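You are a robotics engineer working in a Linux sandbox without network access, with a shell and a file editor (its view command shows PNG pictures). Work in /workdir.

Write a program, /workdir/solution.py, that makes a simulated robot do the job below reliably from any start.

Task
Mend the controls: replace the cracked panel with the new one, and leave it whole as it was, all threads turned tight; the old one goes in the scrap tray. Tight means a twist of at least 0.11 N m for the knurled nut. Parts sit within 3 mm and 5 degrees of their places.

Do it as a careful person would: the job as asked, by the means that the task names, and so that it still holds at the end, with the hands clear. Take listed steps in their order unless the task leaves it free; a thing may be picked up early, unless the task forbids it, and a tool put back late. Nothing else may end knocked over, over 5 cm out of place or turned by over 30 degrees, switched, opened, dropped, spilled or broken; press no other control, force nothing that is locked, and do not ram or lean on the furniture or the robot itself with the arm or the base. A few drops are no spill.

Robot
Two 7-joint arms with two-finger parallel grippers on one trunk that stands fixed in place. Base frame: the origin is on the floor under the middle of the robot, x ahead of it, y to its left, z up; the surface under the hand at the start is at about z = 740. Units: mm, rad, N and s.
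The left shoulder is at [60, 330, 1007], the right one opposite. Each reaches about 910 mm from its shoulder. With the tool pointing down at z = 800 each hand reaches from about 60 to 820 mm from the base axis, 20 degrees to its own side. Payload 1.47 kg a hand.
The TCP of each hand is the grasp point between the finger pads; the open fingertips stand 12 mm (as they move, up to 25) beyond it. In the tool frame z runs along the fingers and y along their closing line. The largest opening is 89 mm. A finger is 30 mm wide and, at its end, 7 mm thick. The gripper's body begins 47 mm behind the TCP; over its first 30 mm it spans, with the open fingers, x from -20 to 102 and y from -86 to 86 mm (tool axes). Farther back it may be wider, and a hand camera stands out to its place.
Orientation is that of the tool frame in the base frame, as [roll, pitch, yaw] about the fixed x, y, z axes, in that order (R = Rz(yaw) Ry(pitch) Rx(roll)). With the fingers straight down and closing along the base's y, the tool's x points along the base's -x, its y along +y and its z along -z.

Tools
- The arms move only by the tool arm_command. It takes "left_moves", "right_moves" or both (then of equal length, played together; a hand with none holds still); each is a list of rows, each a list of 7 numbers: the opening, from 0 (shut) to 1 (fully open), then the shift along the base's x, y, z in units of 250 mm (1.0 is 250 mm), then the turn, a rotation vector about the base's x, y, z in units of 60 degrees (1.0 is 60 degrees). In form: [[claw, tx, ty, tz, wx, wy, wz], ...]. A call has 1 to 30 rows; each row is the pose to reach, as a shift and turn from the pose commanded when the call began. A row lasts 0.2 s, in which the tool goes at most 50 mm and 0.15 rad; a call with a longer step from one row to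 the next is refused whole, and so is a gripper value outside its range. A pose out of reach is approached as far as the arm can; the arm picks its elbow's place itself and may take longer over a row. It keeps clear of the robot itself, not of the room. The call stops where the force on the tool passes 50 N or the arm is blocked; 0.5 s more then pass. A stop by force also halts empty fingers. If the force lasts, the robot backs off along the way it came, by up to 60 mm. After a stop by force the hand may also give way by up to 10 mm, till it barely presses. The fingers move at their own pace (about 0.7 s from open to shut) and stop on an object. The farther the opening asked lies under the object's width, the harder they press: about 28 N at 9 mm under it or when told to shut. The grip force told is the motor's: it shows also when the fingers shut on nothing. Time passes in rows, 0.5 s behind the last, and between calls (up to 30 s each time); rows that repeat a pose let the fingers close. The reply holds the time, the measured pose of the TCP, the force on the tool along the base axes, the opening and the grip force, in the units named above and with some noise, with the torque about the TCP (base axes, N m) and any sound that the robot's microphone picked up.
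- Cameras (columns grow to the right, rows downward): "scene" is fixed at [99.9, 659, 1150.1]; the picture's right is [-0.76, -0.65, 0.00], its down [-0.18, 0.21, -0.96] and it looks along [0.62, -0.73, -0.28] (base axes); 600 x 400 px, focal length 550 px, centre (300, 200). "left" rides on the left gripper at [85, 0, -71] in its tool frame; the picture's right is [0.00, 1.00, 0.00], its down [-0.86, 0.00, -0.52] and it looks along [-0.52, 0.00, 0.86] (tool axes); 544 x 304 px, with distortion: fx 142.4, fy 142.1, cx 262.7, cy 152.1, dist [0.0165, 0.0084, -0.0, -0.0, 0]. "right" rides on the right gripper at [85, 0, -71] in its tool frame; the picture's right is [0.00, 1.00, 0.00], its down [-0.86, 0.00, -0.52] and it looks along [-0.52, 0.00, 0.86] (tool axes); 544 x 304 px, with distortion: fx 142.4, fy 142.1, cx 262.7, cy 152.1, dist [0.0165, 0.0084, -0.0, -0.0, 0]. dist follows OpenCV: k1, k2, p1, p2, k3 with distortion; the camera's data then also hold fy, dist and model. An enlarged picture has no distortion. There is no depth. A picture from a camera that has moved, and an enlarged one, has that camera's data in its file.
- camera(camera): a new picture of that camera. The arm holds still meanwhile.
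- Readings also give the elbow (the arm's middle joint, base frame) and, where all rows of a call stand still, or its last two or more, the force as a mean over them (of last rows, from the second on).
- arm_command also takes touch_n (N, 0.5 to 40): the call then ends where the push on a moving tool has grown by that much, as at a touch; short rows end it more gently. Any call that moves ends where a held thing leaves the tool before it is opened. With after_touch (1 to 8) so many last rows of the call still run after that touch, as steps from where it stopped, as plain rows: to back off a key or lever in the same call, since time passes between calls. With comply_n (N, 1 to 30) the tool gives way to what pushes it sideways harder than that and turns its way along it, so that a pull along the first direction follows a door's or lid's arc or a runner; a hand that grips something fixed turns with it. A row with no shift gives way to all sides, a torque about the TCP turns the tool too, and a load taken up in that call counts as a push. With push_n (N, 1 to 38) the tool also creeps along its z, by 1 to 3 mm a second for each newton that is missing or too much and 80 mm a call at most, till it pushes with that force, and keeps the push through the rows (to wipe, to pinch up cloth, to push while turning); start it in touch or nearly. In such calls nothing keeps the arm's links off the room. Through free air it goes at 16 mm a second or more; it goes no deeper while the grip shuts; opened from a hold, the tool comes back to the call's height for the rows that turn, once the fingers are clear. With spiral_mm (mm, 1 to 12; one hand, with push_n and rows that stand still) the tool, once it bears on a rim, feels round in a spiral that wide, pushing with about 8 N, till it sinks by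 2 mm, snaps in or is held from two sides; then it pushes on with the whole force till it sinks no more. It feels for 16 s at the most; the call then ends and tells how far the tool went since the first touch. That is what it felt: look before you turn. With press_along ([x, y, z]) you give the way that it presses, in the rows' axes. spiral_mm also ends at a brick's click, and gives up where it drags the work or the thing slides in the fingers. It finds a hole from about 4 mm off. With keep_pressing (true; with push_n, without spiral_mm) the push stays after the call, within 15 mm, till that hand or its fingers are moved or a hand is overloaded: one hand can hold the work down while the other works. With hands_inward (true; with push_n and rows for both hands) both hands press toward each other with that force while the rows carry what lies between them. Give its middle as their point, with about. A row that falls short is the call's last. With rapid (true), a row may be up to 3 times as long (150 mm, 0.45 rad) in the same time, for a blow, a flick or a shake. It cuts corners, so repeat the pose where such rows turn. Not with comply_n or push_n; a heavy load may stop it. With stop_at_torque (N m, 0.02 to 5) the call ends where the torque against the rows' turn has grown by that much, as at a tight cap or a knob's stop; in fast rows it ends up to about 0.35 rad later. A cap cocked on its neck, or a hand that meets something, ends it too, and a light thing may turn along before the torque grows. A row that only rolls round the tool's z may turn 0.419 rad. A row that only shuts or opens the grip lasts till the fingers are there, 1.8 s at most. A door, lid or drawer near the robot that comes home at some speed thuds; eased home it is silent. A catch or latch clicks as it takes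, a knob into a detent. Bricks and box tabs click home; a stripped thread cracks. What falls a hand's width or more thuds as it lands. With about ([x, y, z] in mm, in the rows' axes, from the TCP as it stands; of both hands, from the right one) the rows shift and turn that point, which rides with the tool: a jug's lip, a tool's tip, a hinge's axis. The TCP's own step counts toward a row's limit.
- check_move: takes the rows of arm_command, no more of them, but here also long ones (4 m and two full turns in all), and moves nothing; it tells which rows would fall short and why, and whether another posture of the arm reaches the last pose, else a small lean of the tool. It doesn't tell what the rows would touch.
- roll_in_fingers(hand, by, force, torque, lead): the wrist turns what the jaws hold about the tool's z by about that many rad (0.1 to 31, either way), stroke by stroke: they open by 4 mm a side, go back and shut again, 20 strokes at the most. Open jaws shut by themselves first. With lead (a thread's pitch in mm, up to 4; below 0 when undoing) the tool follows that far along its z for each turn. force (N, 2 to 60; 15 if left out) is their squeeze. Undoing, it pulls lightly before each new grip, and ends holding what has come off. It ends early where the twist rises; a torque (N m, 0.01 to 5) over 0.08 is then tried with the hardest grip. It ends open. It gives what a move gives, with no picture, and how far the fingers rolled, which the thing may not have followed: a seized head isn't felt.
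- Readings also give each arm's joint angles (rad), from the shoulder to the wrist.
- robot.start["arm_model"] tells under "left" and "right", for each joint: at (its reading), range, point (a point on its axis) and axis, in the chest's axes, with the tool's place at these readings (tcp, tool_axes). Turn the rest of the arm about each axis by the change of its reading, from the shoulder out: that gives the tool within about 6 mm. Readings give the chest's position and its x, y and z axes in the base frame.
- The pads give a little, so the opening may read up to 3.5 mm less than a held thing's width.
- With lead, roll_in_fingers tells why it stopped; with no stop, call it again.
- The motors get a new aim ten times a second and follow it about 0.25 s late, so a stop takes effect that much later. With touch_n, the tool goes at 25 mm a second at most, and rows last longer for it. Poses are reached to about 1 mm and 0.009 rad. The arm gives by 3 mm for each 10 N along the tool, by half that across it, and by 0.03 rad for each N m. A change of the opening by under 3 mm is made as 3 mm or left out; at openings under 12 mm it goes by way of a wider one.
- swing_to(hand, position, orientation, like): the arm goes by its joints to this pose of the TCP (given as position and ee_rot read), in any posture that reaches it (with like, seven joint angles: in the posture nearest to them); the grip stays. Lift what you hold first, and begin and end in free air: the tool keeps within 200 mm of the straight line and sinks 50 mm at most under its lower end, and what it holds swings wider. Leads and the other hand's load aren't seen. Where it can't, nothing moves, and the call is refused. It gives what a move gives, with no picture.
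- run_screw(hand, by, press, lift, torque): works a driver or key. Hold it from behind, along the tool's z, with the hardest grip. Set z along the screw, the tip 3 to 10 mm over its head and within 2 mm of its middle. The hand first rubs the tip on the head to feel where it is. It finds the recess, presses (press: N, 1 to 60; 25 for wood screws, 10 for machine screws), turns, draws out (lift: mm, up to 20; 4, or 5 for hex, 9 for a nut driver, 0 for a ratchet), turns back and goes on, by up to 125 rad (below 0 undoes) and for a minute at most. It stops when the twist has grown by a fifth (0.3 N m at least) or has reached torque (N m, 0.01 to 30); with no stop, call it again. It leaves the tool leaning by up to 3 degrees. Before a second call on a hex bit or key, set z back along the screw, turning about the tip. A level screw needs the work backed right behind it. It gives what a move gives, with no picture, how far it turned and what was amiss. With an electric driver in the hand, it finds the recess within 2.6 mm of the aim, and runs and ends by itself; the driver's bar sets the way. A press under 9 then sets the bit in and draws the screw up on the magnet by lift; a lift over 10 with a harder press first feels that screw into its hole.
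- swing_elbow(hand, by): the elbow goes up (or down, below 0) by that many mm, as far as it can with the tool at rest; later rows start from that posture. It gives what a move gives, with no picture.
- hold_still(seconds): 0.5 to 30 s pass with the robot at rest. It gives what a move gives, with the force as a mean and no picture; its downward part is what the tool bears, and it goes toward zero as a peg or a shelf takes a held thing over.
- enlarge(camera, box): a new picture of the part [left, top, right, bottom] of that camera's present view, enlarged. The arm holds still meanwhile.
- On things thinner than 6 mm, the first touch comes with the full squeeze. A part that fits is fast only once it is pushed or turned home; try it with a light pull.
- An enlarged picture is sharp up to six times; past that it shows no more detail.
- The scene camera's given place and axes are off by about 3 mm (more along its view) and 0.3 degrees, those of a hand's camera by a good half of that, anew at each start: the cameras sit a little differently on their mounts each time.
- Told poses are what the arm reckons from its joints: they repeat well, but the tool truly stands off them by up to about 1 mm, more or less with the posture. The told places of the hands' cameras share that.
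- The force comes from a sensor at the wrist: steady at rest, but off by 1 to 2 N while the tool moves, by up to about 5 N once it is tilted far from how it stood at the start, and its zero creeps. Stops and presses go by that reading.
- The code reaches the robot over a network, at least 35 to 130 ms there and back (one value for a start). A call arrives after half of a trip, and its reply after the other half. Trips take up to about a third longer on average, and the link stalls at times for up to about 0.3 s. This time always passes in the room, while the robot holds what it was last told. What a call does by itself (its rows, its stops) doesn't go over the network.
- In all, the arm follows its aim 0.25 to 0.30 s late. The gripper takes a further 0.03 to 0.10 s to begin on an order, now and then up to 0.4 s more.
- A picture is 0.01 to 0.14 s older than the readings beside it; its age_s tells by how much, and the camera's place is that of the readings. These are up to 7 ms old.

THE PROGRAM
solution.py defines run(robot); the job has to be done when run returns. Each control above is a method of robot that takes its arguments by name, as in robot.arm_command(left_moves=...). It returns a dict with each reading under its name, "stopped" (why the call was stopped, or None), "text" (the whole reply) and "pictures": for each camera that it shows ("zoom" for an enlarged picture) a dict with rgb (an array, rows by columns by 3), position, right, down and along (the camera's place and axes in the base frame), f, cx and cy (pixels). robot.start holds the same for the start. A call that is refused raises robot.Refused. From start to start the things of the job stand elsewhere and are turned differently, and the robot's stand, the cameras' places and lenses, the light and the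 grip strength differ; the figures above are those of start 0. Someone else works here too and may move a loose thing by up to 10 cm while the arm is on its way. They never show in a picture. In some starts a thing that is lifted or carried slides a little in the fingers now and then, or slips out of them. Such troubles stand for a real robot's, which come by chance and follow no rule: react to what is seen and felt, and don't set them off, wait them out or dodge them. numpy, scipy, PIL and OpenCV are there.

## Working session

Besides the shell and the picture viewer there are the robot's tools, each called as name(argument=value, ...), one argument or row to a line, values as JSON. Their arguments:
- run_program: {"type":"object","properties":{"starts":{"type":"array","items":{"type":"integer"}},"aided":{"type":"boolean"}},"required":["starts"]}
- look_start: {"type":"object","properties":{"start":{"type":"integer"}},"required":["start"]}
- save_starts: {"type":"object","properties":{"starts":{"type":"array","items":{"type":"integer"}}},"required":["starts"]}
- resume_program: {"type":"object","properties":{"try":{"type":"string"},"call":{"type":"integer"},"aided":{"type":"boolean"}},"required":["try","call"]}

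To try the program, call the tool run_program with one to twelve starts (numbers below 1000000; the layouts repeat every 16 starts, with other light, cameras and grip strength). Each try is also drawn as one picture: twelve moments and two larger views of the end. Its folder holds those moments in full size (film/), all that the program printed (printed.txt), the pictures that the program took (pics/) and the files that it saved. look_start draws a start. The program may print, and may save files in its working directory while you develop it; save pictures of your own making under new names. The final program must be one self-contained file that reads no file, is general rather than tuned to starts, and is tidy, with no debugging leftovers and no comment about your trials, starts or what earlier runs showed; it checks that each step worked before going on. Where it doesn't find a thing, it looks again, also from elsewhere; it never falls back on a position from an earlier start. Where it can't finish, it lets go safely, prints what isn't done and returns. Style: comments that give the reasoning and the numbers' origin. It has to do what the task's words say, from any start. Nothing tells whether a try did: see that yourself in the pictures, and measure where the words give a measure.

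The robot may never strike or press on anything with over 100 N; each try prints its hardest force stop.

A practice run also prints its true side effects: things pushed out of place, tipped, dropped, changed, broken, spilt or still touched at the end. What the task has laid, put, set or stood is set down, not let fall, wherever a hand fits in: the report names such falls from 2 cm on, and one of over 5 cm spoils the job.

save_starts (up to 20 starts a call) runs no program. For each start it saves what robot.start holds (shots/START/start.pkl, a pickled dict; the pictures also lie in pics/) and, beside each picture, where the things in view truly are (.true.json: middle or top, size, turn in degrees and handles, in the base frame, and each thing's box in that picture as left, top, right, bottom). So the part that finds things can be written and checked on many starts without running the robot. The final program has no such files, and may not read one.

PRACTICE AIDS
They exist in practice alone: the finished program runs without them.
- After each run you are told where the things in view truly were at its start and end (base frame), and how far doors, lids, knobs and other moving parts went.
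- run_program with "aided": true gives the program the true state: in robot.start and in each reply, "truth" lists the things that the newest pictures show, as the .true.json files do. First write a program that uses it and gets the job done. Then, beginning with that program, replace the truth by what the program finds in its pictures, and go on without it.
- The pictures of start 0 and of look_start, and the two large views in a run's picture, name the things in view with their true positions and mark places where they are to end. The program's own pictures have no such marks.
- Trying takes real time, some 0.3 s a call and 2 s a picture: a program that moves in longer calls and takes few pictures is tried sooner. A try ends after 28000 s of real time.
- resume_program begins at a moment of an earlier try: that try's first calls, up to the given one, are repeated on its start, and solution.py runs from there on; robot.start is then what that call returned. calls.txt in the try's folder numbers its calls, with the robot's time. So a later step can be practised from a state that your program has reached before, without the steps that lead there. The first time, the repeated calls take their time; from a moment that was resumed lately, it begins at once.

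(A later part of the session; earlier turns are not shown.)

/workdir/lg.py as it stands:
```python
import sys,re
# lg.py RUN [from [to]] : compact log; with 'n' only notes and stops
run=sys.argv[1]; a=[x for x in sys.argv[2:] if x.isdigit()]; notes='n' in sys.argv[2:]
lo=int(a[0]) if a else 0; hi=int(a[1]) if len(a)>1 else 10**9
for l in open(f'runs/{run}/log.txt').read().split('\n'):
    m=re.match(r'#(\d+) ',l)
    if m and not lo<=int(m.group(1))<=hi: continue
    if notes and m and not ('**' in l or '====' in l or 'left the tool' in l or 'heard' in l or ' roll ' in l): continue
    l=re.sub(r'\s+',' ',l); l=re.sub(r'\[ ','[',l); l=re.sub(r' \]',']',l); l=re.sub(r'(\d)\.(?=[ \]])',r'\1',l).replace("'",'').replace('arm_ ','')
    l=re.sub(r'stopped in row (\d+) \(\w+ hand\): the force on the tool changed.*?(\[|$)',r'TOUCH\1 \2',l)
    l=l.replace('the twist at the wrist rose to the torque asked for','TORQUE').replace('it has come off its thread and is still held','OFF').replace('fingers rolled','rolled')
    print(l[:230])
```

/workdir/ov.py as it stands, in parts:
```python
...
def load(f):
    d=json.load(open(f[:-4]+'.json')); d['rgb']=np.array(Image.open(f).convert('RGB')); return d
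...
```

run_program(
  starts=[1,2,3,4,5,7,8,10,11,12,13,14],
  aided=true,
)

```text
start 1: the program ran to its end; ended at 1063 s after 227 calls; force stops 0; side effects: none; picture: runs/016_start1/film.png
truly, at the start (base frame, mm): new panel middle [590.0, -62.0, 754.0], turned -1.0 degrees; knurled nut middle [571.0, 150.0, 791.0], turned -90.0 degrees; switch tip middle [571.0, 150.0, 806.0], turned -90.0 degrees; knurled nut middle [578.0, 101.0, 791.0], turned -90.0 degrees; black knob middle [578.0, 101.0, 805.0], turned -90.0 degrees; knurled nut middle [587.0, 42.0, 791.0], turned -90.0 degrees; black knob middle [587.0, 42.0, 805.0], turned -90.0 degrees; cracked panel middle [579.0, 95.0, 784.0], turned -82.0 degrees; scrap tray top [643.0, -185.0, 744.0], turned -90.0 degrees; panel rest middle [590.0, -62.0, 745.0], turned -1.0 degrees; guitar body middle [672.0, 181.0, 774.0], turned -90.0 degrees; scrap tray middle [643.0, -185.0, 752.0], turned -90.0 degrees
truly, at the end (base frame, mm): new panel middle [576.0, 98.0, 784.0], turned -83.0 degrees; knurled nut middle [489.0, 319.0, 743.0], turned -104.0 degrees; switch tip middle [486.0, 247.0, 750.0], turned -91.0 degrees; knurled nut middle [340.0, 296.0, 743.0], turned -101.0 degrees; black knob middle [416.0, -39.0, 749.0], turned -90.0 degrees; knurled nut middle [582.0, 43.0, 791.0], turned -122.0 degrees; black knob middle [457.0, 19.0, 749.0], turned -91.0 degrees; cracked panel middle [644.0, -185.0, 748.0], turned 180.0 degrees; scrap tray top [643.0, -185.0, 744.0], turned -90.0 degrees; guitar body middle [670.0, 182.0, 774.0], turned -91.0 degrees; panel rest middle [590.0, -62.0, 745.0], turned -1.0 degrees
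DEV FAIL fit nut 1 225 Unfinished('no part')

start 2: the program ran to its end; ended at 787 s after 149 calls; force stops 0; side effects: cp body is still touched; picture: runs/016_start2/film.png
truly, at the start (base frame, mm): new panel middle [542.0, -113.0, 754.0], turned -4.0 degrees; knurled nut middle [521.0, 101.0, 791.0], turned -90.0 degrees; switch tip middle [521.0, 101.0, 806.0], turned -90.0 degrees; knurled nut middle [528.0, 51.0, 791.0], turned -90.0 degrees; black knob middle [528.0, 51.0, 805.0], turned -90.0 degrees; knurled nut middle [537.0, -8.0, 791.0], turned -90.0 degrees; black knob middle [537.0, -8.0, 805.0], turned -90.0 degrees; cracked panel middle [529.0, 45.0, 784.0], turned -82.0 degrees; scrap tray top [593.0, -235.0, 744.0], turned -90.0 degrees; panel rest middle [542.0, -113.0, 745.0], turned -4.0 degrees; scrap tray middle [593.0, -235.0, 752.0], turned -90.0 degrees; guitar body middle [622.0, 132.0, 774.0], turned -90.0 degrees
truly, at the end (base frame, mm): new panel middle [542.0, -113.0, 754.0], turned -4.0 degrees; switch tip middle [472.0, 219.0, 750.0], turned -91.0 degrees; black knob middle [418.0, 173.0, 749.0], turned -90.0 degrees; knurled nut middle [419.0, -134.0, 743.0], turned -104.0 degrees; black knob middle [415.0, -39.0, 749.0], turned -90.0 degrees; cracked panel middle [528.0, 48.0, 784.0], turned -83.0 degrees; guitar body middle [623.0, 134.0, 774.0], turned -90.0 degrees; panel rest middle [542.0, -113.0, 745.0], turned -4.0 degrees; scrap tray middle [593.0, -235.0, 752.0], turned -90.0 degrees; control panel leaflet middle [880.0, 56.0, 873.0], turned -90.0 degrees; silver pole piece middle [519.0, 488.0, 759.0], turned -90.0 degrees; gold pole piece middle [519.0, 452.0, 759.0], turned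 -90.0 degrees; silver pole piece middle [555.0, 488.0, 759.0], turned -90.0 degrees; gold pole piece middle [555.0, 452.0, 759.0], turned -90.0 degrees; pole holder middle [573.0, 470.0, 747.0], turned 0.0 degrees; silver pole piece middle [591.0, 488.0, 759.0], turned -90.0 degrees
DEV FAIL scrap 147 Lost()

start 3: the program ran to its end; ended at 1470 s after 290 calls; force stops 0; side effects: cp body is still touched; picture: runs/016_start3/film.png
truly, at the start (base frame, mm): new panel middle [579.0, -22.0, 754.0], turned 4.0 degrees; knurled nut middle [571.0, 200.0, 791.0], turned -90.0 degrees; switch tip middle [571.0, 200.0, 806.0], turned -90.0 degrees; knurled nut middle [578.0, 151.0, 791.0], turned -90.0 degrees; black knob middle [578.0, 151.0, 805.0], turned -90.0 degrees; knurled nut middle [587.0, 92.0, 791.0], turned -90.0 degrees; black knob middle [587.0, 92.0, 805.0], turned -90.0 degrees; cracked panel middle [579.0, 145.0, 784.0], turned -82.0 degrees; scrap tray top [643.0, -135.0, 744.0], turned -90.0 degrees; panel rest middle [579.0, -22.0, 745.0], turned 4.0 degrees; guitar body middle [672.0, 231.0, 774.0], turned -90.0 degrees; scrap tray middle [643.0, -135.0, 752.0], turned -90.0 degrees
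truly, at the end (base frame, mm): new panel middle [582.0, 138.0, 784.0], turned -81.0 degrees; knurled nut middle [573.0, 193.0, 791.0], turned -119.0 degrees; switch tip middle [433.0, 212.0, 750.0], turned -90.0 degrees; knurled nut middle [581.0, 143.0, 791.0], turned -120.0 degrees; black knob middle [445.0, 143.0, 749.0], turned -90.0 degrees; knurled nut middle [591.0, 84.0, 791.0], turned -120.0 degrees; black knob middle [453.0, 71.0, 749.0], turned -90.0 degrees; cracked panel middle [644.0, -134.0, 748.0], turned 180.0 degrees; scrap tray top [643.0, -135.0, 744.0], turned -90.0 degrees; guitar body middle [674.0, 226.0, 774.0], turned -89.0 degrees; panel rest middle [579.0, -23.0, 745.0], turned 4.0 degrees; scrap tray middle [643.0, -135.0, 752.0], turned -90.0 degrees; control panel leaflet middle [947.0, 178.0, 873.0], turned -91.0 degrees
DEV FAIL fit nut 2 288 Unfinished('the left arm does not get to [569. 196. 815.]')

start 4: the program ran to its end; ended at 315 s after 81 calls; force stops 0; side effects: cp nut3 is still touched; picture: runs/016_start4/film.png
truly, at the start (base frame, mm): new panel middle [604.0, -27.0, 754.0], turned -13.0 degrees; knurled nut middle [621.0, 200.0, 791.0], turned -90.0 degrees; switch tip middle [621.0, 200.0, 806.0], turned -90.0 degrees; knurled nut middle [628.0, 151.0, 791.0], turned -90.0 degrees; black knob middle [628.0, 151.0, 805.0], turned -90.0 degrees; knurled nut middle [637.0, 92.0, 791.0], turned -90.0 degrees; black knob middle [637.0, 92.0, 805.0], turned -90.0 degrees; cracked panel middle [629.0, 145.0, 784.0], turned -82.0 degrees; scrap tray top [693.0, -135.0, 744.0], turned -90.0 degrees; panel rest middle [604.0, -27.0, 745.0], turned -13.0 degrees; scrap tray middle [693.0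, -135.0, 752.0], turned -90.0 degrees
truly, at the end (base frame, mm): new panel middle [604.0, -27.0, 754.0], turned -13.0 degrees; knurled nut middle [621.0, 201.0, 791.0], turned -90.0 degrees; switch tip middle [571.0, 363.0, 750.0], turned -91.0 degrees; knurled nut middle [628.0, 152.0, 791.0], turned -90.0 degrees; black knob middle [498.0, 357.0, 749.0], turned -91.0 degrees; knurled nut middle [636.0, 92.0, 822.0], turned -5.0 degrees; black knob middle [539.0, 297.0, 749.0], turned -90.0 degrees; cracked panel middle [628.0, 146.0, 784.0], turned -82.0 degrees; scrap tray top [693.0, -135.0, 744.0], turned -90.0 degrees; panel rest middle [604.0, -27.0, 745.0], turned -13.0 degrees; guitar body middle [722.0, 232.0, 774.0], turned -90.0 degrees; scrap tray middle [693.0, -135.0, 752.0], turned -90.0 degrees; control panel leaflet middle [995.0, 134.0, 873.0], turned -92.0 degrees
DEV FAIL undo nut 0 79 Unfinished('no free place on the bench')

start 5: the program ran to its end; ended at 737 s after 126 calls; force stops 0; side effects: none; picture: runs/016_start5/film.png
truly, at the start (base frame, mm): new panel middle [720.0, -21.0, 754.0], turned -11.0 degrees; knurled nut middle [621.0, 201.0, 791.0], turned -90.0 degrees; switch tip middle [621.0, 201.0, 806.0], turned -90.0 degrees; knurled nut middle [628.0, 151.0, 791.0], turned -90.0 degrees; black knob middle [628.0, 151.0, 805.0], turned -90.0 degrees; knurled nut middle [636.0, 92.0, 791.0], turned -90.0 degrees; black knob middle [636.0, 92.0, 805.0], turned -90.0 degrees; cracked panel middle [629.0, 145.0, 784.0], turned -82.0 degrees; scrap tray top [693.0, -135.0, 744.0], turned -90.0 degrees; scrap tray middle [693.0, -135.0, 752.0], turned -90.0 degrees; guitar body middle [722.0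, 232.0, 774.0], turned -90.0 degrees
truly, at the end (base frame, mm): new panel middle [720.0, -21.0, 754.0], turned -11.0 degrees; knurled nut middle [396.0, 181.0, 748.0], turned 180.0 degrees; switch tip middle [488.0, 215.0, 750.0], turned -91.0 degrees; knurled nut middle [431.0, 173.0, 743.0], turned -105.0 degrees; black knob middle [495.0, 145.0, 749.0], turned -90.0 degrees; knurled nut middle [439.0, 102.0, 743.0], turned -104.0 degrees; black knob middle [503.0, 73.0, 749.0], turned -90.0 degrees; cracked panel middle [628.0, 147.0, 784.0], turned -82.0 degrees; scrap tray top [693.0, -135.0, 744.0], turned -90.0 degrees; guitar body middle [722.0, 233.0, 774.0], turned -90.0 degrees; scrap tray middle [693.0, -135.0, 752.0], turned -90.0 degrees
DEV FAIL undo nut 2 124 Lost()

start 7: the program ran to its end; ended at 1573 s after 364 calls; force stops 0; side effects: none; picture: runs/016_start7/film.png
truly, at the start (base frame, mm): new panel middle [644.0, -91.0, 754.0], turned 2.0 degrees; knurled nut middle [571.0, 151.0, 791.0], turned -90.0 degrees; switch tip middle [571.0, 151.0, 806.0], turned -90.0 degrees; black knob middle [578.0, 101.0, 805.0], turned -90.0 degrees; knurled nut middle [586.0, 42.0, 791.0], turned -90.0 degrees; black knob middle [586.0, 42.0, 805.0], turned -90.0 degrees; cracked panel middle [579.0, 95.0, 784.0], turned -82.0 degrees; scrap tray top [643.0, -185.0, 744.0], turned -90.0 degrees; scrap tray middle [643.0, -185.0, 752.0], turned -90.0 degrees; panel rest middle [644.0, -91.0, 745.0], turned 2.0 degrees; guitar body middle [672.0, 182.0, 774.0], turned -90.0 degrees; gold pole piece middle [569.0, 502.0, 759.0], turned -90.0 degrees
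truly, at the end (base frame, mm): new panel middle [578.0, 94.0, 784.0], turned -82.0 degrees; knurled nut middle [570.0, 149.0, 791.0], turned -123.0 degrees; switch tip middle [570.0, 149.0, 806.0], turned -92.0 degrees; knurled nut middle [577.0, 99.0, 791.0], turned -122.0 degrees; black knob middle [577.0, 99.0, 805.0], turned -105.0 degrees; knurled nut middle [586.0, 40.0, 791.0], turned -121.0 degrees; black knob middle [586.0, 40.0, 805.0], turned -92.0 degrees; cracked panel middle [644.0, -185.0, 748.0], turned -180.0 degrees; scrap tray top [643.0, -185.0, 744.0], turned -90.0 degrees; gold pole piece middle [569.0, 502.0, 759.0], turned -90.0 degrees; silver pole piece middle [569.0, 538.0, 759.0], turned -90.0 degrees; gold pole piece middle [605.0, 502.0, 759.0], turned -90.0 degrees; silver pole piece middle [605.0, 538.0, 759.0], turned -90.0 degrees; pole holder middle [623.0, 520.0, 747.0], turned 0.0 degrees; gold pole piece middle [641.0, 502.0, 759.0], turned -90.0 degrees
DEV done clear 364 1573.3

start 8: the program ran to its end; ended at 1102 s after 253 calls; force stops 0; side effects: none; picture: runs/016_start8/film.png
truly, at the start (base frame, mm): new panel middle [655.0, -119.0, 754.0], turned 6.0 degrees; knurled nut middle [571.0, 101.0, 791.0], turned -90.0 degrees; switch tip middle [571.0, 101.0, 806.0], turned -90.0 degrees; knurled nut middle [578.0, 51.0, 791.0], turned -90.0 degrees; black knob middle [578.0, 51.0, 805.0], turned -90.0 degrees; knurled nut middle [587.0, -8.0, 791.0], turned -90.0 degrees; black knob middle [587.0, -8.0, 805.0], turned -90.0 degrees; cracked panel middle [579.0, 45.0, 784.0], turned -82.0 degrees; scrap tray top [643.0, -235.0, 744.0], turned -90.0 degrees; scrap tray middle [643.0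, -235.0, 752.0], turned -90.0 degrees; panel rest middle [655.0, -119.0, 745.0], turned 6.0 degrees
truly, at the end (base frame, mm): new panel middle [579.0, 48.0, 784.0], turned -82.0 degrees; knurled nut middle [492.0, -93.0, 743.0], turned -105.0 degrees; switch tip middle [494.0, 203.0, 750.0], turned -90.0 degrees; knurled nut middle [397.0, 49.0, 743.0], turned -95.0 degrees; black knob middle [445.0, 45.0, 749.0], turned -90.0 degrees; black knob middle [452.0, -27.0, 749.0], turned -90.0 degrees; cracked panel middle [642.0, -235.0, 748.0], turned 180.0 degrees; guitar body middle [672.0, 133.0, 774.0], turned -90.0 degrees; panel rest middle [655.0, -119.0, 745.0], turned 6.0 degrees; scrap tray middle [643.0, -235.0, 752.0], turned -90.0 degrees
DEV FAIL fit nut 1 251 Unfinished('no part')

start 10: the program ran to its end; ended at 1443 s after 295 calls; force stops 0; side effects: none; picture: runs/016_start10/film.png
truly, at the start (base frame, mm): new panel middle [605.0, -66.0, 754.0], turned 0.0 degrees; knurled nut middle [521.0, 151.0, 791.0], turned -90.0 degrees; switch tip middle [521.0, 151.0, 806.0], turned -90.0 degrees; knurled nut middle [528.0, 101.0, 791.0], turned -90.0 degrees; black knob middle [528.0, 101.0, 805.0], turned -90.0 degrees; knurled nut middle [536.0, 42.0, 791.0], turned -90.0 degrees; black knob middle [536.0, 42.0, 805.0], turned -90.0 degrees; cracked panel middle [529.0, 95.0, 784.0], turned -82.0 degrees; scrap tray top [593.0, -185.0, 744.0], turned -90.0 degrees; scrap tray middle [593.0, -185.0, 752.0], turned -90.0 degrees; guitar body middle [622.0, 182.0, 774.0], turned -90.0 degrees; panel rest middle [605.0, -66.0, 745.0], turned 0.0 degrees; gold pole piece middle [519.0, 502.0, 759.0], turned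 -90.0 degrees; gold pole piece middle [555.0, 502.0, 759.0], turned -90.0 degrees; gold pole piece middle [591.0, 502.0, 759.0], turned -90.0 degrees; silver pole piece middle [519.0, 538.0, 759.0], turned -90.0 degrees
truly, at the end (base frame, mm): new panel middle [527.0, 95.0, 784.0], turned -82.0 degrees; switch tip middle [419.0, 224.0, 750.0], turned -91.0 degrees; black knob middle [447.0, -54.0, 749.0], turned -90.0 degrees; knurled nut middle [534.0, 41.0, 791.0], turned -120.0 degrees; black knob middle [323.0, 5.0, 749.0], turned -82.0 degrees; cracked panel middle [595.0, -185.0, 748.0], turned -180.0 degrees; scrap tray top [593.0, -185.0, 744.0], turned -90.0 degrees; panel rest middle [605.0, -67.0, 745.0], turned 1.0 degrees; guitar body middle [620.0, 180.0, 774.0], turned -90.0 degrees; scrap tray middle [593.0, -185.0, 752.0], turned -90.0 degrees
DEV FAIL fit cap 0 293 Unfinished('no part')

start 11: the program ran to its end; ended at 338 s after 99 calls; force stops 0; side effects: none; picture: runs/016_start11/film.png
truly, at the start (base frame, mm): new panel middle [677.0, -82.0, 754.0], turned 0.0 degrees; knurled nut middle [571.0, 151.0, 791.0], turned -90.0 degrees; switch tip middle [571.0, 151.0, 806.0], turned -90.0 degrees; knurled nut middle [578.0, 101.0, 791.0], turned -90.0 degrees; black knob middle [578.0, 101.0, 805.0], turned -90.0 degrees; knurled nut middle [586.0, 42.0, 791.0], turned -90.0 degrees; black knob middle [586.0, 42.0, 805.0], turned -90.0 degrees; cracked panel middle [579.0, 95.0, 784.0], turned -82.0 degrees; scrap tray top [643.0, -185.0, 744.0], turned -90.0 degrees; scrap tray middle [643.0, -185.0, 752.0], turned -90.0 degrees; guitar body middle [672.0, 182.0, 774.0], turned -90.0 degrees
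truly, at the end (base frame, mm): new panel middle [677.0, -82.0, 754.0], turned 0.0 degrees; knurled nut middle [570.0, 153.0, 791.0], turned -90.0 degrees; switch tip middle [437.0, 162.0, 750.0], turned -91.0 degrees; knurled nut middle [577.0, 104.0, 791.0], turned -90.0 degrees; black knob middle [436.0, 91.0, 749.0], turned -90.0 degrees; knurled nut middle [430.0, -63.0, 743.0], turned -104.0 degrees; black knob middle [453.0, 23.0, 749.0], turned -90.0 degrees; cracked panel middle [578.0, 98.0, 784.0], turned -82.0 degrees; scrap tray top [643.0, -185.0, 744.0], turned -90.0 degrees; scrap tray middle [643.0, -185.0, 752.0], turned -90.0 degrees; guitar body middle [672.0, 183.0, 774.0], turned -90.0 degrees
DEV FAIL undo nut 0 97 Lost()

start 12: the program ran to its end; ended at 1432 s after 281 calls; force stops 0; side effects: none; picture: runs/016_start12/film.png
truly, at the start (base frame, mm): new panel middle [628.0, -125.0, 754.0], turned -13.0 degrees; knurled nut middle [571.0, 101.0, 791.0], turned -90.0 degrees; switch tip middle [571.0, 101.0, 806.0], turned -90.0 degrees; knurled nut middle [578.0, 51.0, 791.0], turned -90.0 degrees; black knob middle [578.0, 51.0, 805.0], turned -90.0 degrees; knurled nut middle [587.0, -8.0, 791.0], turned -90.0 degrees; black knob middle [587.0, -8.0, 805.0], turned -90.0 degrees; cracked panel middle [579.0, 45.0, 784.0], turned -82.0 degrees; scrap tray top [643.0, -235.0, 744.0], turned -90.0 degrees; scrap tray middle [643.0, -235.0, 752.0], turned -90.0 degrees; panel rest middle [628.0, -125.0, 745.0], turned -13.0 degrees; guitar body middle [672.0, 132.0, 774.0], turned -90.0 degrees; gold pole piece middle [569.0, 452.0, 759.0], turned -90.0 degrees; gold pole piece middle [605.0, 452.0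, 759.0], turned -90.0 degrees; silver pole piece middle [569.0, 488.0, 759.0], turned -90.0 degrees; gold pole piece middle [641.0, 452.0, 759.0], turned -90.0 degrees
truly, at the end (base frame, mm): new panel middle [578.0, 42.0, 784.0], turned -81.0 degrees; knurled nut middle [570.0, 97.0, 791.0], turned -123.0 degrees; switch tip middle [438.0, 112.0, 750.0], turned -91.0 degrees; knurled nut middle [577.0, 47.0, 791.0], turned -121.0 degrees; black knob middle [436.0, 39.0, 749.0], turned -90.0 degrees; knurled nut middle [586.0, -12.0, 791.0], turned -121.0 degrees; black knob middle [456.0, -83.0, 749.0], turned -103.0 degrees; cracked panel middle [645.0, -235.0, 748.0], turned -180.0 degrees; panel rest middle [628.0, -125.0, 745.0], turned -12.0 degrees; guitar body middle [671.0, 128.0, 774.0], turned -89.0 degrees; scrap tray middle [643.0, -235.0, 752.0], turned -90.0 degrees
DEV FAIL fit cap 0 279 Unfinished('no part')

start 13: the program ran to its end; ended at 456 s after 89 calls; force stops 0; side effects: none; picture: runs/016_start13/film.png
truly, at the start (base frame, mm): new panel middle [692.0, -24.0, 754.0], turned -11.0 degrees; knurled nut middle [621.0, 201.0, 791.0], turned -90.0 degrees; switch tip middle [621.0, 201.0, 806.0], turned -90.0 degrees; knurled nut middle [628.0, 151.0, 791.0], turned -90.0 degrees; black knob middle [628.0, 151.0, 805.0], turned -90.0 degrees; knurled nut middle [636.0, 92.0, 791.0], turned -90.0 degrees; black knob middle [636.0, 92.0, 805.0], turned -90.0 degrees; cracked panel middle [629.0, 145.0, 784.0], turned -82.0 degrees; scrap tray top [693.0, -135.0, 744.0], turned -90.0 degrees; scrap tray middle [693.0, -135.0, 752.0], turned -90.0 degrees; panel rest middle [692.0, -24.0, 745.0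], turned -11.0 degrees; guitar body middle [722.0, 232.0, 774.0], turned -90.0 degrees
truly, at the end (base frame, mm): new panel middle [692.0, -24.0, 754.0], turned -11.0 degrees; knurled nut middle [619.0, 202.0, 791.0], turned -90.0 degrees; switch tip middle [492.0, 210.0, 750.0], turned -90.0 degrees; knurled nut middle [626.0, 152.0, 791.0], turned -90.0 degrees; black knob middle [486.0, 141.0, 749.0], turned -90.0 degrees; knurled nut middle [634.0, 93.0, 798.0], turned 45.0 degrees; black knob middle [503.0, 72.0, 749.0], turned -90.0 degrees; cracked panel middle [627.0, 146.0, 784.0], turned -82.0 degrees; scrap tray top [693.0, -135.0, 744.0], turned -90.0 degrees; panel rest middle [692.0, -24.0, 745.0], turned -11.0 degrees; guitar body middle [721.0, 232.0, 774.0], turned -90.0 degrees; scrap tray middle [693.0, -135.0, 752.0], turned -90.0 degrees; control panel leaflet middle [979.0, 158.0, 873.0], turned -89.0 degrees
DEV FAIL undo nut 0 87 Unfinished('nut stays')

start 14: the program ran to its end; ended at 1603 s after 372 calls; force stops 0; side effects: none; picture: runs/016_start14/film.png
truly, at the start (base frame, mm): new panel middle [551.0, -67.0, 754.0], turned -7.0 degrees; knurled nut middle [521.0, 150.0, 791.0], turned -90.0 degrees; switch tip middle [521.0, 150.0, 806.0], turned -90.0 degrees; knurled nut middle [528.0, 101.0, 791.0], turned -90.0 degrees; black knob middle [528.0, 101.0, 805.0], turned -90.0 degrees; knurled nut middle [537.0, 42.0, 791.0], turned -90.0 degrees; black knob middle [537.0, 42.0, 805.0], turned -90.0 degrees; cracked panel middle [529.0, 95.0, 784.0], turned -82.0 degrees; scrap tray top [593.0, -185.0, 744.0], turned -90.0 degrees; guitar body middle [622.0, 181.0, 774.0], turned -90.0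 degrees; panel rest middle [551.0, -67.0, 745.0], turned -7.0 degrees; scrap tray middle [593.0, -185.0, 752.0], turned -90.0 degrees; gold pole piece middle [519.0, 502.0, 759.0], turned -90.0 degrees; gold pole piece middle [555.0, 502.0, 759.0], turned -90.0 degrees; gold pole piece middle [591.0, 502.0, 759.0], turned -90.0 degrees; silver pole piece middle [519.0, 538.0, 759.0], turned -90.0 degrees
truly, at the end (base frame, mm): new panel middle [525.0, 93.0, 784.0], turned -82.0 degrees; knurled nut middle [517.0, 148.0, 791.0], turned -123.0 degrees; switch tip middle [517.0, 148.0, 806.0], turned -97.0 degrees; knurled nut middle [524.0, 99.0, 791.0], turned -122.0 degrees; black knob middle [524.0, 99.0, 805.0], turned -106.0 degrees; knurled nut middle [532.0, 39.0, 791.0], turned -122.0 degrees; black knob middle [532.0, 39.0, 805.0], turned -101.0 degrees; cracked panel middle [594.0, -185.0, 748.0], turned -180.0 degrees; scrap tray top [593.0, -185.0, 744.0], turned -90.0 degrees; gold pole piece middle [519.0, 502.0, 759.0], turned -90.0 degrees; silver pole piece middle [519.0, 538.0, 759.0], turned -90.0 degrees; gold pole piece middle [555.0, 502.0, 759.0], turned -90.0 degrees; silver pole piece middle [555.0, 538.0, 759.0], turned -90.0 degrees; pole holder middle [573.0, 520.0, 747.0], turned 0.0 degrees; gold pole piece middle [591.0, 502.0, 759.0], turned -90.0 degrees; silver pole piece middle [591.0, 538.0, 759.0], turned -90.0 degrees
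DEV done clear 372 1603.0
```

```bash
cd /workdir
python dist.py 016 | cut -c1-400; for s in 1 8 10 12; do echo S$s; python lg.py 016_start$s | grep -B22 Traceback | grep -E "\*\*|====|gap=[0-9]\." | cut -c1-150; done
cat > tr.py <<'E'
import sys,pickle,numpy as np
# tr.py RUN name lo hi : truth of matching things, printed when it changes
log=pickle.load(open(f'runs/{sys.argv[1]}/log.pkl','rb'))['log']; last=None
for e in log:
    if 'call' in e and int(sys.argv[3])<=e['n']<=int(sys.argv[4]):
        r=e['reply']; T=[(tuple(int(c) for c in t['centre']),int(t['yaw']),t['tilt']) for t in r.get('truth',[]) if sys.argv[2] in t['name'] and 'centre' in t]
        s=e['side'] if e['side']!='scene' else 'left'
        if T!=last: print(e['n'],e['call'][:4],r.get('clock'),r.get(s+'_position'),r.get(s+'_finger_gap'),T)
        last=T
E
python tr.py 016_start1 nut 208 227;  python tr.py 016_start8 nut 235 253; python tr.py 016_start10 knob 275 295; python tr.py 016_start12 knob 265 281
```

```text
016_start1 
016_start2 #147 LEFT-TOOL
016_start3 
016_start4 
016_start5 #124 LEFT-TOOL
016_start7 
016_start8 #220 slide knurled nut [-0. -0.  0.] tilt 10; #224 slide knurled nut [ 0. -0.  1.] tilt 5
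016_start10 
016_start11 #97 LEFT-TOOL
016_start12 #193 slide knurled nut [-0.  0.  0.] tilt 5; #202 slide knurled nut [-0.  1. -0.] tilt 0
016_start13 
016_start14 #132 slide knurled nut [-0. -1.  4.] tilt 0
S1
#207 1021.4 l 4 [-0.33 0.24 -4.42] p=[586.5 40.8 818.8] yaw=55.1 t=[2 -7] f=[-5.5 4.5 15.7] gap=6.1 
#208 1022.8 l 4 [-0.33 0.04 -4.32] p=[586.5 40.7 818.8] yaw=55.1 t=[1 -1] f=[-7 6.1 21.8] gap=6.1 
#209 1024.2 l 4 [-0.33 0.14 -4.32] p=[587.5 39.6 818.9] yaw=55.6 t=[5 5] f=[-8.7 7.3 28.9] gap=6.1 
#210 1025.6 l 4 [-1.33 1.24 -4.42] p=[587.5 39.9 818.9] yaw=55.4 t=[3 -7] f=[-7.8 7.1 33.8] gap=6.1 
#211 1027.0 l 4 [-1.33 0.94 -4.42] p=[587.4 39.9 818.9] yaw=55.4 t=[6 -7] f=[-7.6 6.5 38.7] gap=6.1 
#212 ** nut tight [-4.5 1.53 -1.88] 2.01 
#213 ==== fit nut 1
#218 ** part nut [-0.41 -0.85] 0.567
#225 1063.0 l 3 [0 0 0] p=[424.5 283.1 766.1] yaw=-172.1 t=[-2 -2] f=[0.2 0.8 0.7] gap=0.0 
S8
#233 ** nut rolled [-1.68 0.16 -6.88] 35.75 TORQUE
#235 ** nut tight [-1.88 -0.24 -6.78] 0.750 TORQUE
#236 ==== fit nut 1
#241 ** part nut [6.97 -8.47] 0.055
#251 1101.9 l 3 [0 0 0] p=[430 105.3 766.3] yaw=-172.1 t=[-2 -2] f=[-0.6 0.3 0] gap=0.0 
S10
#276 ** nut on [0.01 0.07 0.02] [0 0.6 -0.4] TOUCH17 
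#280 ** nut rolled [0.31 0.07 -5.98] 35.77 TORQUE
#282 ** nut tight [0.11 -0.13 -6.78] 0.017 TORQUE
#283 ==== fit cap 0
#287 ** part knob [-4.47 4.21] 0.011
#293 1443.2 l 3 [0 0 0] p=[409.8 13.4 767.9] yaw=-171.9 t=[-3 -6] f=[0.2 0.4 -0.3] gap=0.0 
S12
#264 ** nut rolled [-0.07 0.42 -7.18] 35.75 TORQUE
#265 ** nut tight [-0.07 0.32 -7.18] 0.017 TORQUE
#266 ==== fit cap 0
#270 ** part knob [-8.96 1.99] -0.007
#279 1432.0 l 3 [0 0 0] p=[443.9 -26.7 768] yaw=-171.4 t=[0 -8] f=[-0.7 0 0.1] gap=0.0 
208 arm_ 1022.8 [586.5, 40.7, 818.8] 6.1 [((489, 319, 743), -104, 0), ((425, 284, 743), -105, 0), ((587, 41, 791), -121, 0)]
209 arm_ 1024.2 [587.5, 39.6, 818.9] 6.1 [((489, 319, 743), -104, 0), ((425, 284, 743), -105, 0), ((588, 40, 791), -121, 0)]
212 roll 1041.2 [581.9, 42.4, 819.8] 12.8 [((489, 319, 743), -104, 0), ((425, 284, 743), -105, 0), ((582, 43, 791), -122, 0)]
220 arm_ 1056.5 [424.7, 282.7, 774.0] 29.9 [((489, 319, 743), -104, 0), ((340, 296, 743), -101, 0), ((582, 43, 791), -122, 0)]
235 roll 1075.0 [584.6, -5.7, 815.2] 25.3 [((492, -93, 743), -105, 0), ((423, 113, 743), -104, 0), ((585, -6, 791), -119, 0)]
240 arm_ 1087.4 [423.0, 113.2, 814.9] 46.4 [((492, -93, 743), -105, 0), ((397, 49, 743), -95, 0), ((585, -6, 791), -119, 0)]
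253 came None None None [((492, -93, 743), -105, 0), ((397, 49, 743), -95, 0)]
275 arm_ 1267.6 [518.4, 149.3, 837.4] 15.7 [((447, -54, 749), -90, 0), ((415, 10, 749), -90, 0)]
286 arm_ 1434.2 [414.2, 9.5, 815.5] 52.8 [((447, -54, 749), -90, 0), ((323, 5, 749), -82, 0)]
265 roll 1408.2 [569.6, 96.8, 815.2] 24.8 [((436, 39, 749), -90, 0), ((453, -29, 749), -90, 0)]
269 arm_ 1418.5 [452.8, -28.6, 814.6] 52.8 [((436, 39, 749), -90, 0), ((456, -83, 749), -103, 0)]
```

```bash
cd /workdir && f(){ sed -E 's/\{by: ([-0-9.]{1,5})[0-9]*, /{\1 /; s/force: /F/; s/torque: /T/; s/lead: /L/; s/ yaw=[-0-9.]+//' | cut -c1-150; }; echo S1; python lg.py 016_start1 196 206 | f | grep -vE "^#[0-9]+ [0-9.]+ l 4 \[-?0"; echo S3; python lg.py 016_start3 272 288 | f | head -14; echo S13; python lg.py 016_start13 72 87 | f | grep -E "roll|posts"; python tr.py 016_start13 nut 72 87 | sed -E 's/\[\(\(.*\(\(6(3.)/(6\1/'; echo S2; python lg.py 016_start2 140 147 | f | head -8;  python tr.py 016_start2 cracked 140 149; echo S5; python lg.py 016_start5 120 124 | f | head -6; python tr.py 016_start5 nut 121 126; echo S11;  python lg.py 016_start11 93 97 | f | head -6; python tr.py 016_start11 nut 94 99
```

```text
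S1
#196 864.2 l 8 [122.26 131.84 -0.72] p=[587 40.6 863.5] t=[-4 -4] f=[0.3 0.2 -0.1] gap=15.7 
#197 enlarge {camera: left, box: [149, 119, 278, 191]}
#197 ** posts [0.38 0.04] -0.005 0.434
#198 enlarge {camera: left, box: [221, 146, 312, 196]}
#198 ** held nut [-0.23 0.05 0] 0.400 [0.73 0.02 -1.19] -2.66 0.463
#201 871.4 l 19 [-0 -0 -18.62] {touch_n: 2.5} p=[586.5 40.9 820.8] t=[1 2] f=[0.6 0.1 0.4] gap=15.7 TOUCH18 
#201 ** nut on [0.1 0.03 -0.88] [0.6 0.1 0.4] TOUCH18 
#202 872.8 l 3 [0 0 0] p=[586.5 40.9 820.8] t=[1 2] f=[0.4 0.1 0.4] gap=24.9 
#204 935.5 roll l {31.0 L1.25, F20, T0.16} p=[586 41 819.1] t=[-4 -2] f=[0.5 0.3 0.7] gap=24.9 [rolled: 19.548, strokes: 7]
#205 1018.6 roll l {24.45 L1.25, F20, T0.16} p=[586.5 40.9 819.9] t=[4 3] f=[0.8 0.3 0.9] gap=6.1 the grip shut on nothing [rolled: 17.959, strokes: 7
#205 ** nut rolled [0.1 0.03 -1.78] 35.51 the grip shut on nothing
Traceback (most recent call last):
 File "solution.py", line 954, in run
 step()
 ~~~~^^
 File "solution.py", line 865, in <lambda>
 *[(f"fit nut {i}", lambda i=i: self.fit_nut(i)) for i in range(3)],
 ~~~~~~~~~~~~^^^
 File "solution.py", line 813, in fit_nut
 seat = self.fetch(NUT, index)
 File "solution.py", line 804, in fetch
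 raise Unfinished("no part")
<run_path>.Unfinished: no part

S3
#272 1305.8 l 8 [138.56 -136.91 -0.86] p=[569.7 196.7 863.7] t=[0 -2] f=[0 -1.1 0.7] gap=15.6 
#273 enlarge {camera: left, box: [249, 120, 380, 193]}
#273 ** posts [0 -0.65] 0.003 0.431
#274 enlarge {camera: left, box: [218, 148, 308, 199]}
#274 ** held nut [-2.69 0.65 0] 0.364 [2.61 0.4 -5.42] 2.61 0.464
#275 1307.8 l 4 [2.44 0.01 -26.56] p=[571.8 196.8 837.3] t=[7 3] f=[-0.3 -1.2 0.9] gap=15.6 
#276 1310.2 l 20 [-0 -0 -19.16] {touch_n: 2.5} p=[572.3 197.3 831.5] t=[7 3] f=[0 -1 1.5] gap=15.6 TOUCH9 
#276 ** nut on [0.16 0.59 9.36] [0 -1 1.5] TOUCH9 
#277 1315.0 l 9 [0 0 0] {push_n: 6, spiral_mm: 3} p=[570 196.8 818.5] t=[4 6] f=[0.1 -1.2 1.3] gap=15.6 stopped in row 9 (left hand): it sank and bear
#277 ** nut spiral [-2.14 0.09 -3.64] [0.1 -1.2 1.3] stopped in row 9 (left hand): it sank and bears again, or is held from two sides; the commanded p
#278 1316.5 l 3 [0 0 0] p=[570 196.9 818.5] t=[4 6] f=[-0.3 -1 1.1] gap=24.8 
#279 1318.0 l 4 [-0.51 -0.58 4.14] p=[569.7 196.3 822.5] t=[0 -2] f=[-0.4 -1 0.8] gap=24.8 
#280 1380.1 roll l {31.0 L1.25, F20, T0.16} p=[571.2 196.5 819.2] t=[9 -8] f=[-0.5 -0.8 1] gap=24.8 [rolled: 19.548, strokes: 7]
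#281 1381.5 l 4 [-1.71 -0.18 -0.05] p=[569.8 196.1 819.1] t=[1 5] f=[-0.2 -0.8 1] gap=24.8 
S13
#73 ** posts [0.2 0] 0.002 0.466
#77 193.1 roll l {-31.0 L-1.25, F25, T0.5} p=[636 92.1 818.9] t=[15 3] f=[-0.1 0.3 0.2] gap=25.8 [rolled: -15.359, strokes: 6]
#79 258.5 roll l {-31.0 L-1.25, F25, T0.5} p=[635.8 92.7 822] t=[-2 0] f=[-0.4 0.3 0.1] gap=24.7 [rolled: -12.392, strokes: 5]
#80 302.1 roll l {-31.0 L-1.25, F25, T0.5} p=[636.4 91.2 826.9] t=[-2 8] f=[0.1 -0.5 0.6] gap=6.1 the grip shut on nothing [rolled: -6.283, strokes: 3
#83 383.7 roll l {-31.0 L-1.25, F25, T0.5} p=[634.8 91.7 828.7] t=[-11 -2] f=[-0.2 -0.1 -0.1] gap=12.9 [rolled: -15.813, strokes: 7]
#85 452.8 roll l {-31.0 L-1.25, F25, T0.5} p=[634.4 92.2 829.1] t=[1 -2] f=[-0.3 0 -0.1] gap=12.9 [rolled: -10.123, strokes: 8]
72 arm_ 124.7 [635.5, 91.9, 865.1] 26.2 (636, 92, 791), -90, 0)]
77 roll 193.1 [636.0, 92.1, 818.9] 25.8 (636, 92, 794), 55, 0)]
79 roll 258.5 [635.8, 92.7, 822.0] 24.7 (636, 93, 797), 44, 0)]
80 roll 302.1 [636.4, 91.2, 826.9] 6.1 (636, 92, 798), 45, 0)]
83 roll 383.7 [634.8, 91.7, 828.7] 12.9 (635, 92, 798), 45, 0)]
85 roll 452.8 [634.4, 92.2, 829.1] 12.9 (634, 93, 798), 45, 0)]
S2
#140 775.3 r 4 [0.02 0.12 -0.45] p=[528.2 48.8 805.6] t=[-1 -0] f=[-0.3 0.2 0.1] gap=54.8 
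#141 776.7 r 4 [0.07 0.12 -0.45] p=[527.9 49.1 804.5] t=[-1 -0] f=[-0.2 0.2 0.1] gap=54.8 
#142 778.2 r 4 [0.24 -0.04 0.15] p=[527.8 49.1 804.5] t=[-1 -0] f=[-0.1 0.1 0.1] gap=54.8 
#143 779.6 r 4 [0.29 -0.04 0.15] p=[528.8 49.6 804.6] t=[-1 -0] f=[0 -0.1 0.1] gap=54.8 
#144 781.0 r 4 [-0.26 -0.32 0.1] p=[528 49.1 805.7] t=[-1 -0] f=[-0.1 0 -0.2] gap=54.8 
#145 782.4 r 4 [0.18 -0.04 -0.51] p=[528.1 48.8 804.6] t=[-1 -0] f=[-0.2 0.2 0] gap=54.8 
#146 783.8 r 3 [0 0 0] {comply_n: 2} p=[528.6 48.9 804.9] t=[-1 -0] f=[0 0 0.1] gap=42.0 
#147 786.5 r 17 [0 0 34] {comply_n: 2} p=[528.3 48.9 824.7] t=[1 2] f=[-2.4 -1.4 2.6] gap=6.0 stopped in row 11 (right hand): the held thing left the 
140 arm_ 775.3 [528.2, 48.8, 805.6] 54.8 [((528, 48, 784), -83, 0)]
146 arm_ 783.8 [528.6, 48.9, 804.9] 42.0 [((529, 48, 784), -82, 0)]
147 arm_ 786.5 [528.3, 48.9, 824.7] 6.0 [((528, 48, 784), -83, 0)]
S5
#120 686.4 roll l {-31.0 L-1.25, F25, T0.5} p=[621.1 202.1 822.9] t=[5 1] f=[-0.1 -0.1 -0.4] gap=25.2 [rolled: -15.708, strokes: 6]
#121 729.6 roll l {-31.0 L-1.25, F25, T0.5} p=[620.3 202.7 830.3] t=[-2 4] f=[-0.1 -0.2 -0.6] gap=15.6 OFF [rolled: -9.425, strokes: 4]
#122 732.1 l 9 [0 0 18] p=[620.3 202.4 847.9] t=[-2 4] f=[-0.4 -0.1 -0.6] gap=15.6 
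#123 733.5 l 4 [0 0 17.08] p=[620.2 202.7 865] t=[-2 4] f=[-0.1 -0.3 -0.3] gap=15.6 
#124 736.6 l 25 [-188.2 38.71 -0.02] p=[510.8 225.3 864.8] t=[0 -2] f=[0.2 0.1 -0.5] gap=0.0 stopped in row 13 (left hand): the held thing left the to
Traceback (most recent call last):
121 roll 729.6 [620.3, 202.7, 830.3] 15.6 [((621, 203, 805), 65, 1), ((430, 173, 743), -104, 0), ((439, 102, 743), -104, 0)]
122 arm_ 732.1 [620.3, 202.4, 847.9] 15.6 [((620, 202, 823), 65, 1), ((430, 173, 743), -104, 0), ((439, 102, 743), -104, 0)]
123 arm_ 733.5 [620.2, 202.7, 865.0] 15.6 [((621, 202, 840), 65, 1), ((430, 173, 743), -104, 0), ((439, 102, 743), -104, 0)]
124 arm_ 736.6 [510.8, 225.3, 864.8] 0.0 [((396, 179, 749), -175, 76), ((431, 173, 743), -105, 0), ((439, 102, 743), -104, 0)]
125 came None None None [((396, 182, 748), 176, 99), ((431, 173, 743), -105, 0), ((439, 102, 743), -104, 0)]
126 came None None None [((396, 181, 748), 179, 91), ((431, 173, 743), -105, 0), ((439, 102, 743), -104, 0)]
S11
#93 329.9 l 9 [0 0 18] p=[585.2 44.3 847.1] t=[-5 1] f=[0.9 -0.7 -0.2] gap=15.7 
#94 331.3 l 4 [0 0 17.78] p=[584.7 44.8 864.6] t=[-1 -1] f=[0.6 -0.8 -0.2] gap=15.7 
#95 336.5 l 23 [-157.63 -87.32 0.28] p=[428.1 -43 864.9] t=[1 -4] f=[0.7 -0.5 0] gap=15.7 
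#96 enlarge {camera: left, box: [217, 145, 307, 196]}
#96 ** held nut [0.57 -0.74 0] 0.447 [-0.55 -0.73 0.99] -3.82 0.476
#97 338.2 l 6 [-1.03 0.48 -88.62] p=[426.1 -43 776.1] t=[2 4] f=[0.8 -0.6 0.2] gap=0.0 stopped in row 6 (left hand): the held thing left the tool; the
94 arm_ 331.3 [584.7, 44.8, 864.6] 15.7 [((570, 153, 791), -90, 0), ((577, 104, 791), -90, 0), ((585, 44, 840), 45, 1)]
95 arm_ 336.5 [428.1, -43.0, 864.9] 15.7 [((570, 153, 791), -90, 0), ((577, 104, 791), -90, 0), ((428, -44, 841), -105, 1)]
96 enla None None None [((570, 153, 791), -90, 0), ((577, 104, 791), -90, 0), ((428, -43, 841), -105, 1)]
97 arm_ 338.2 [426.1, -43.0, 776.1] 0.0 [((570, 153, 791), -90, 0), ((577, 104, 791), -90, 0), ((430, -63, 743), -104, 0)]
```

```bash
cd /workdir && ls && wc -l src/*.py
```

```text
build.py
devlib.py
dist.py
exp.py
lg.py
mont.py
ov.py
pics
runs
shots
solution.py
src
start0
t1.py
t2.py
t3.py
t_col.py
t_ex.py
t_sv.py
tmp
tr.py
vis0.py
x_settle.py
   87 src/a_head.py
  123 src/b_vision.py
  163 src/bb_outline.py
  142 src/c_arm.py
  358 src/d_job.py
   90 src/z_dev.py
  963 total
```

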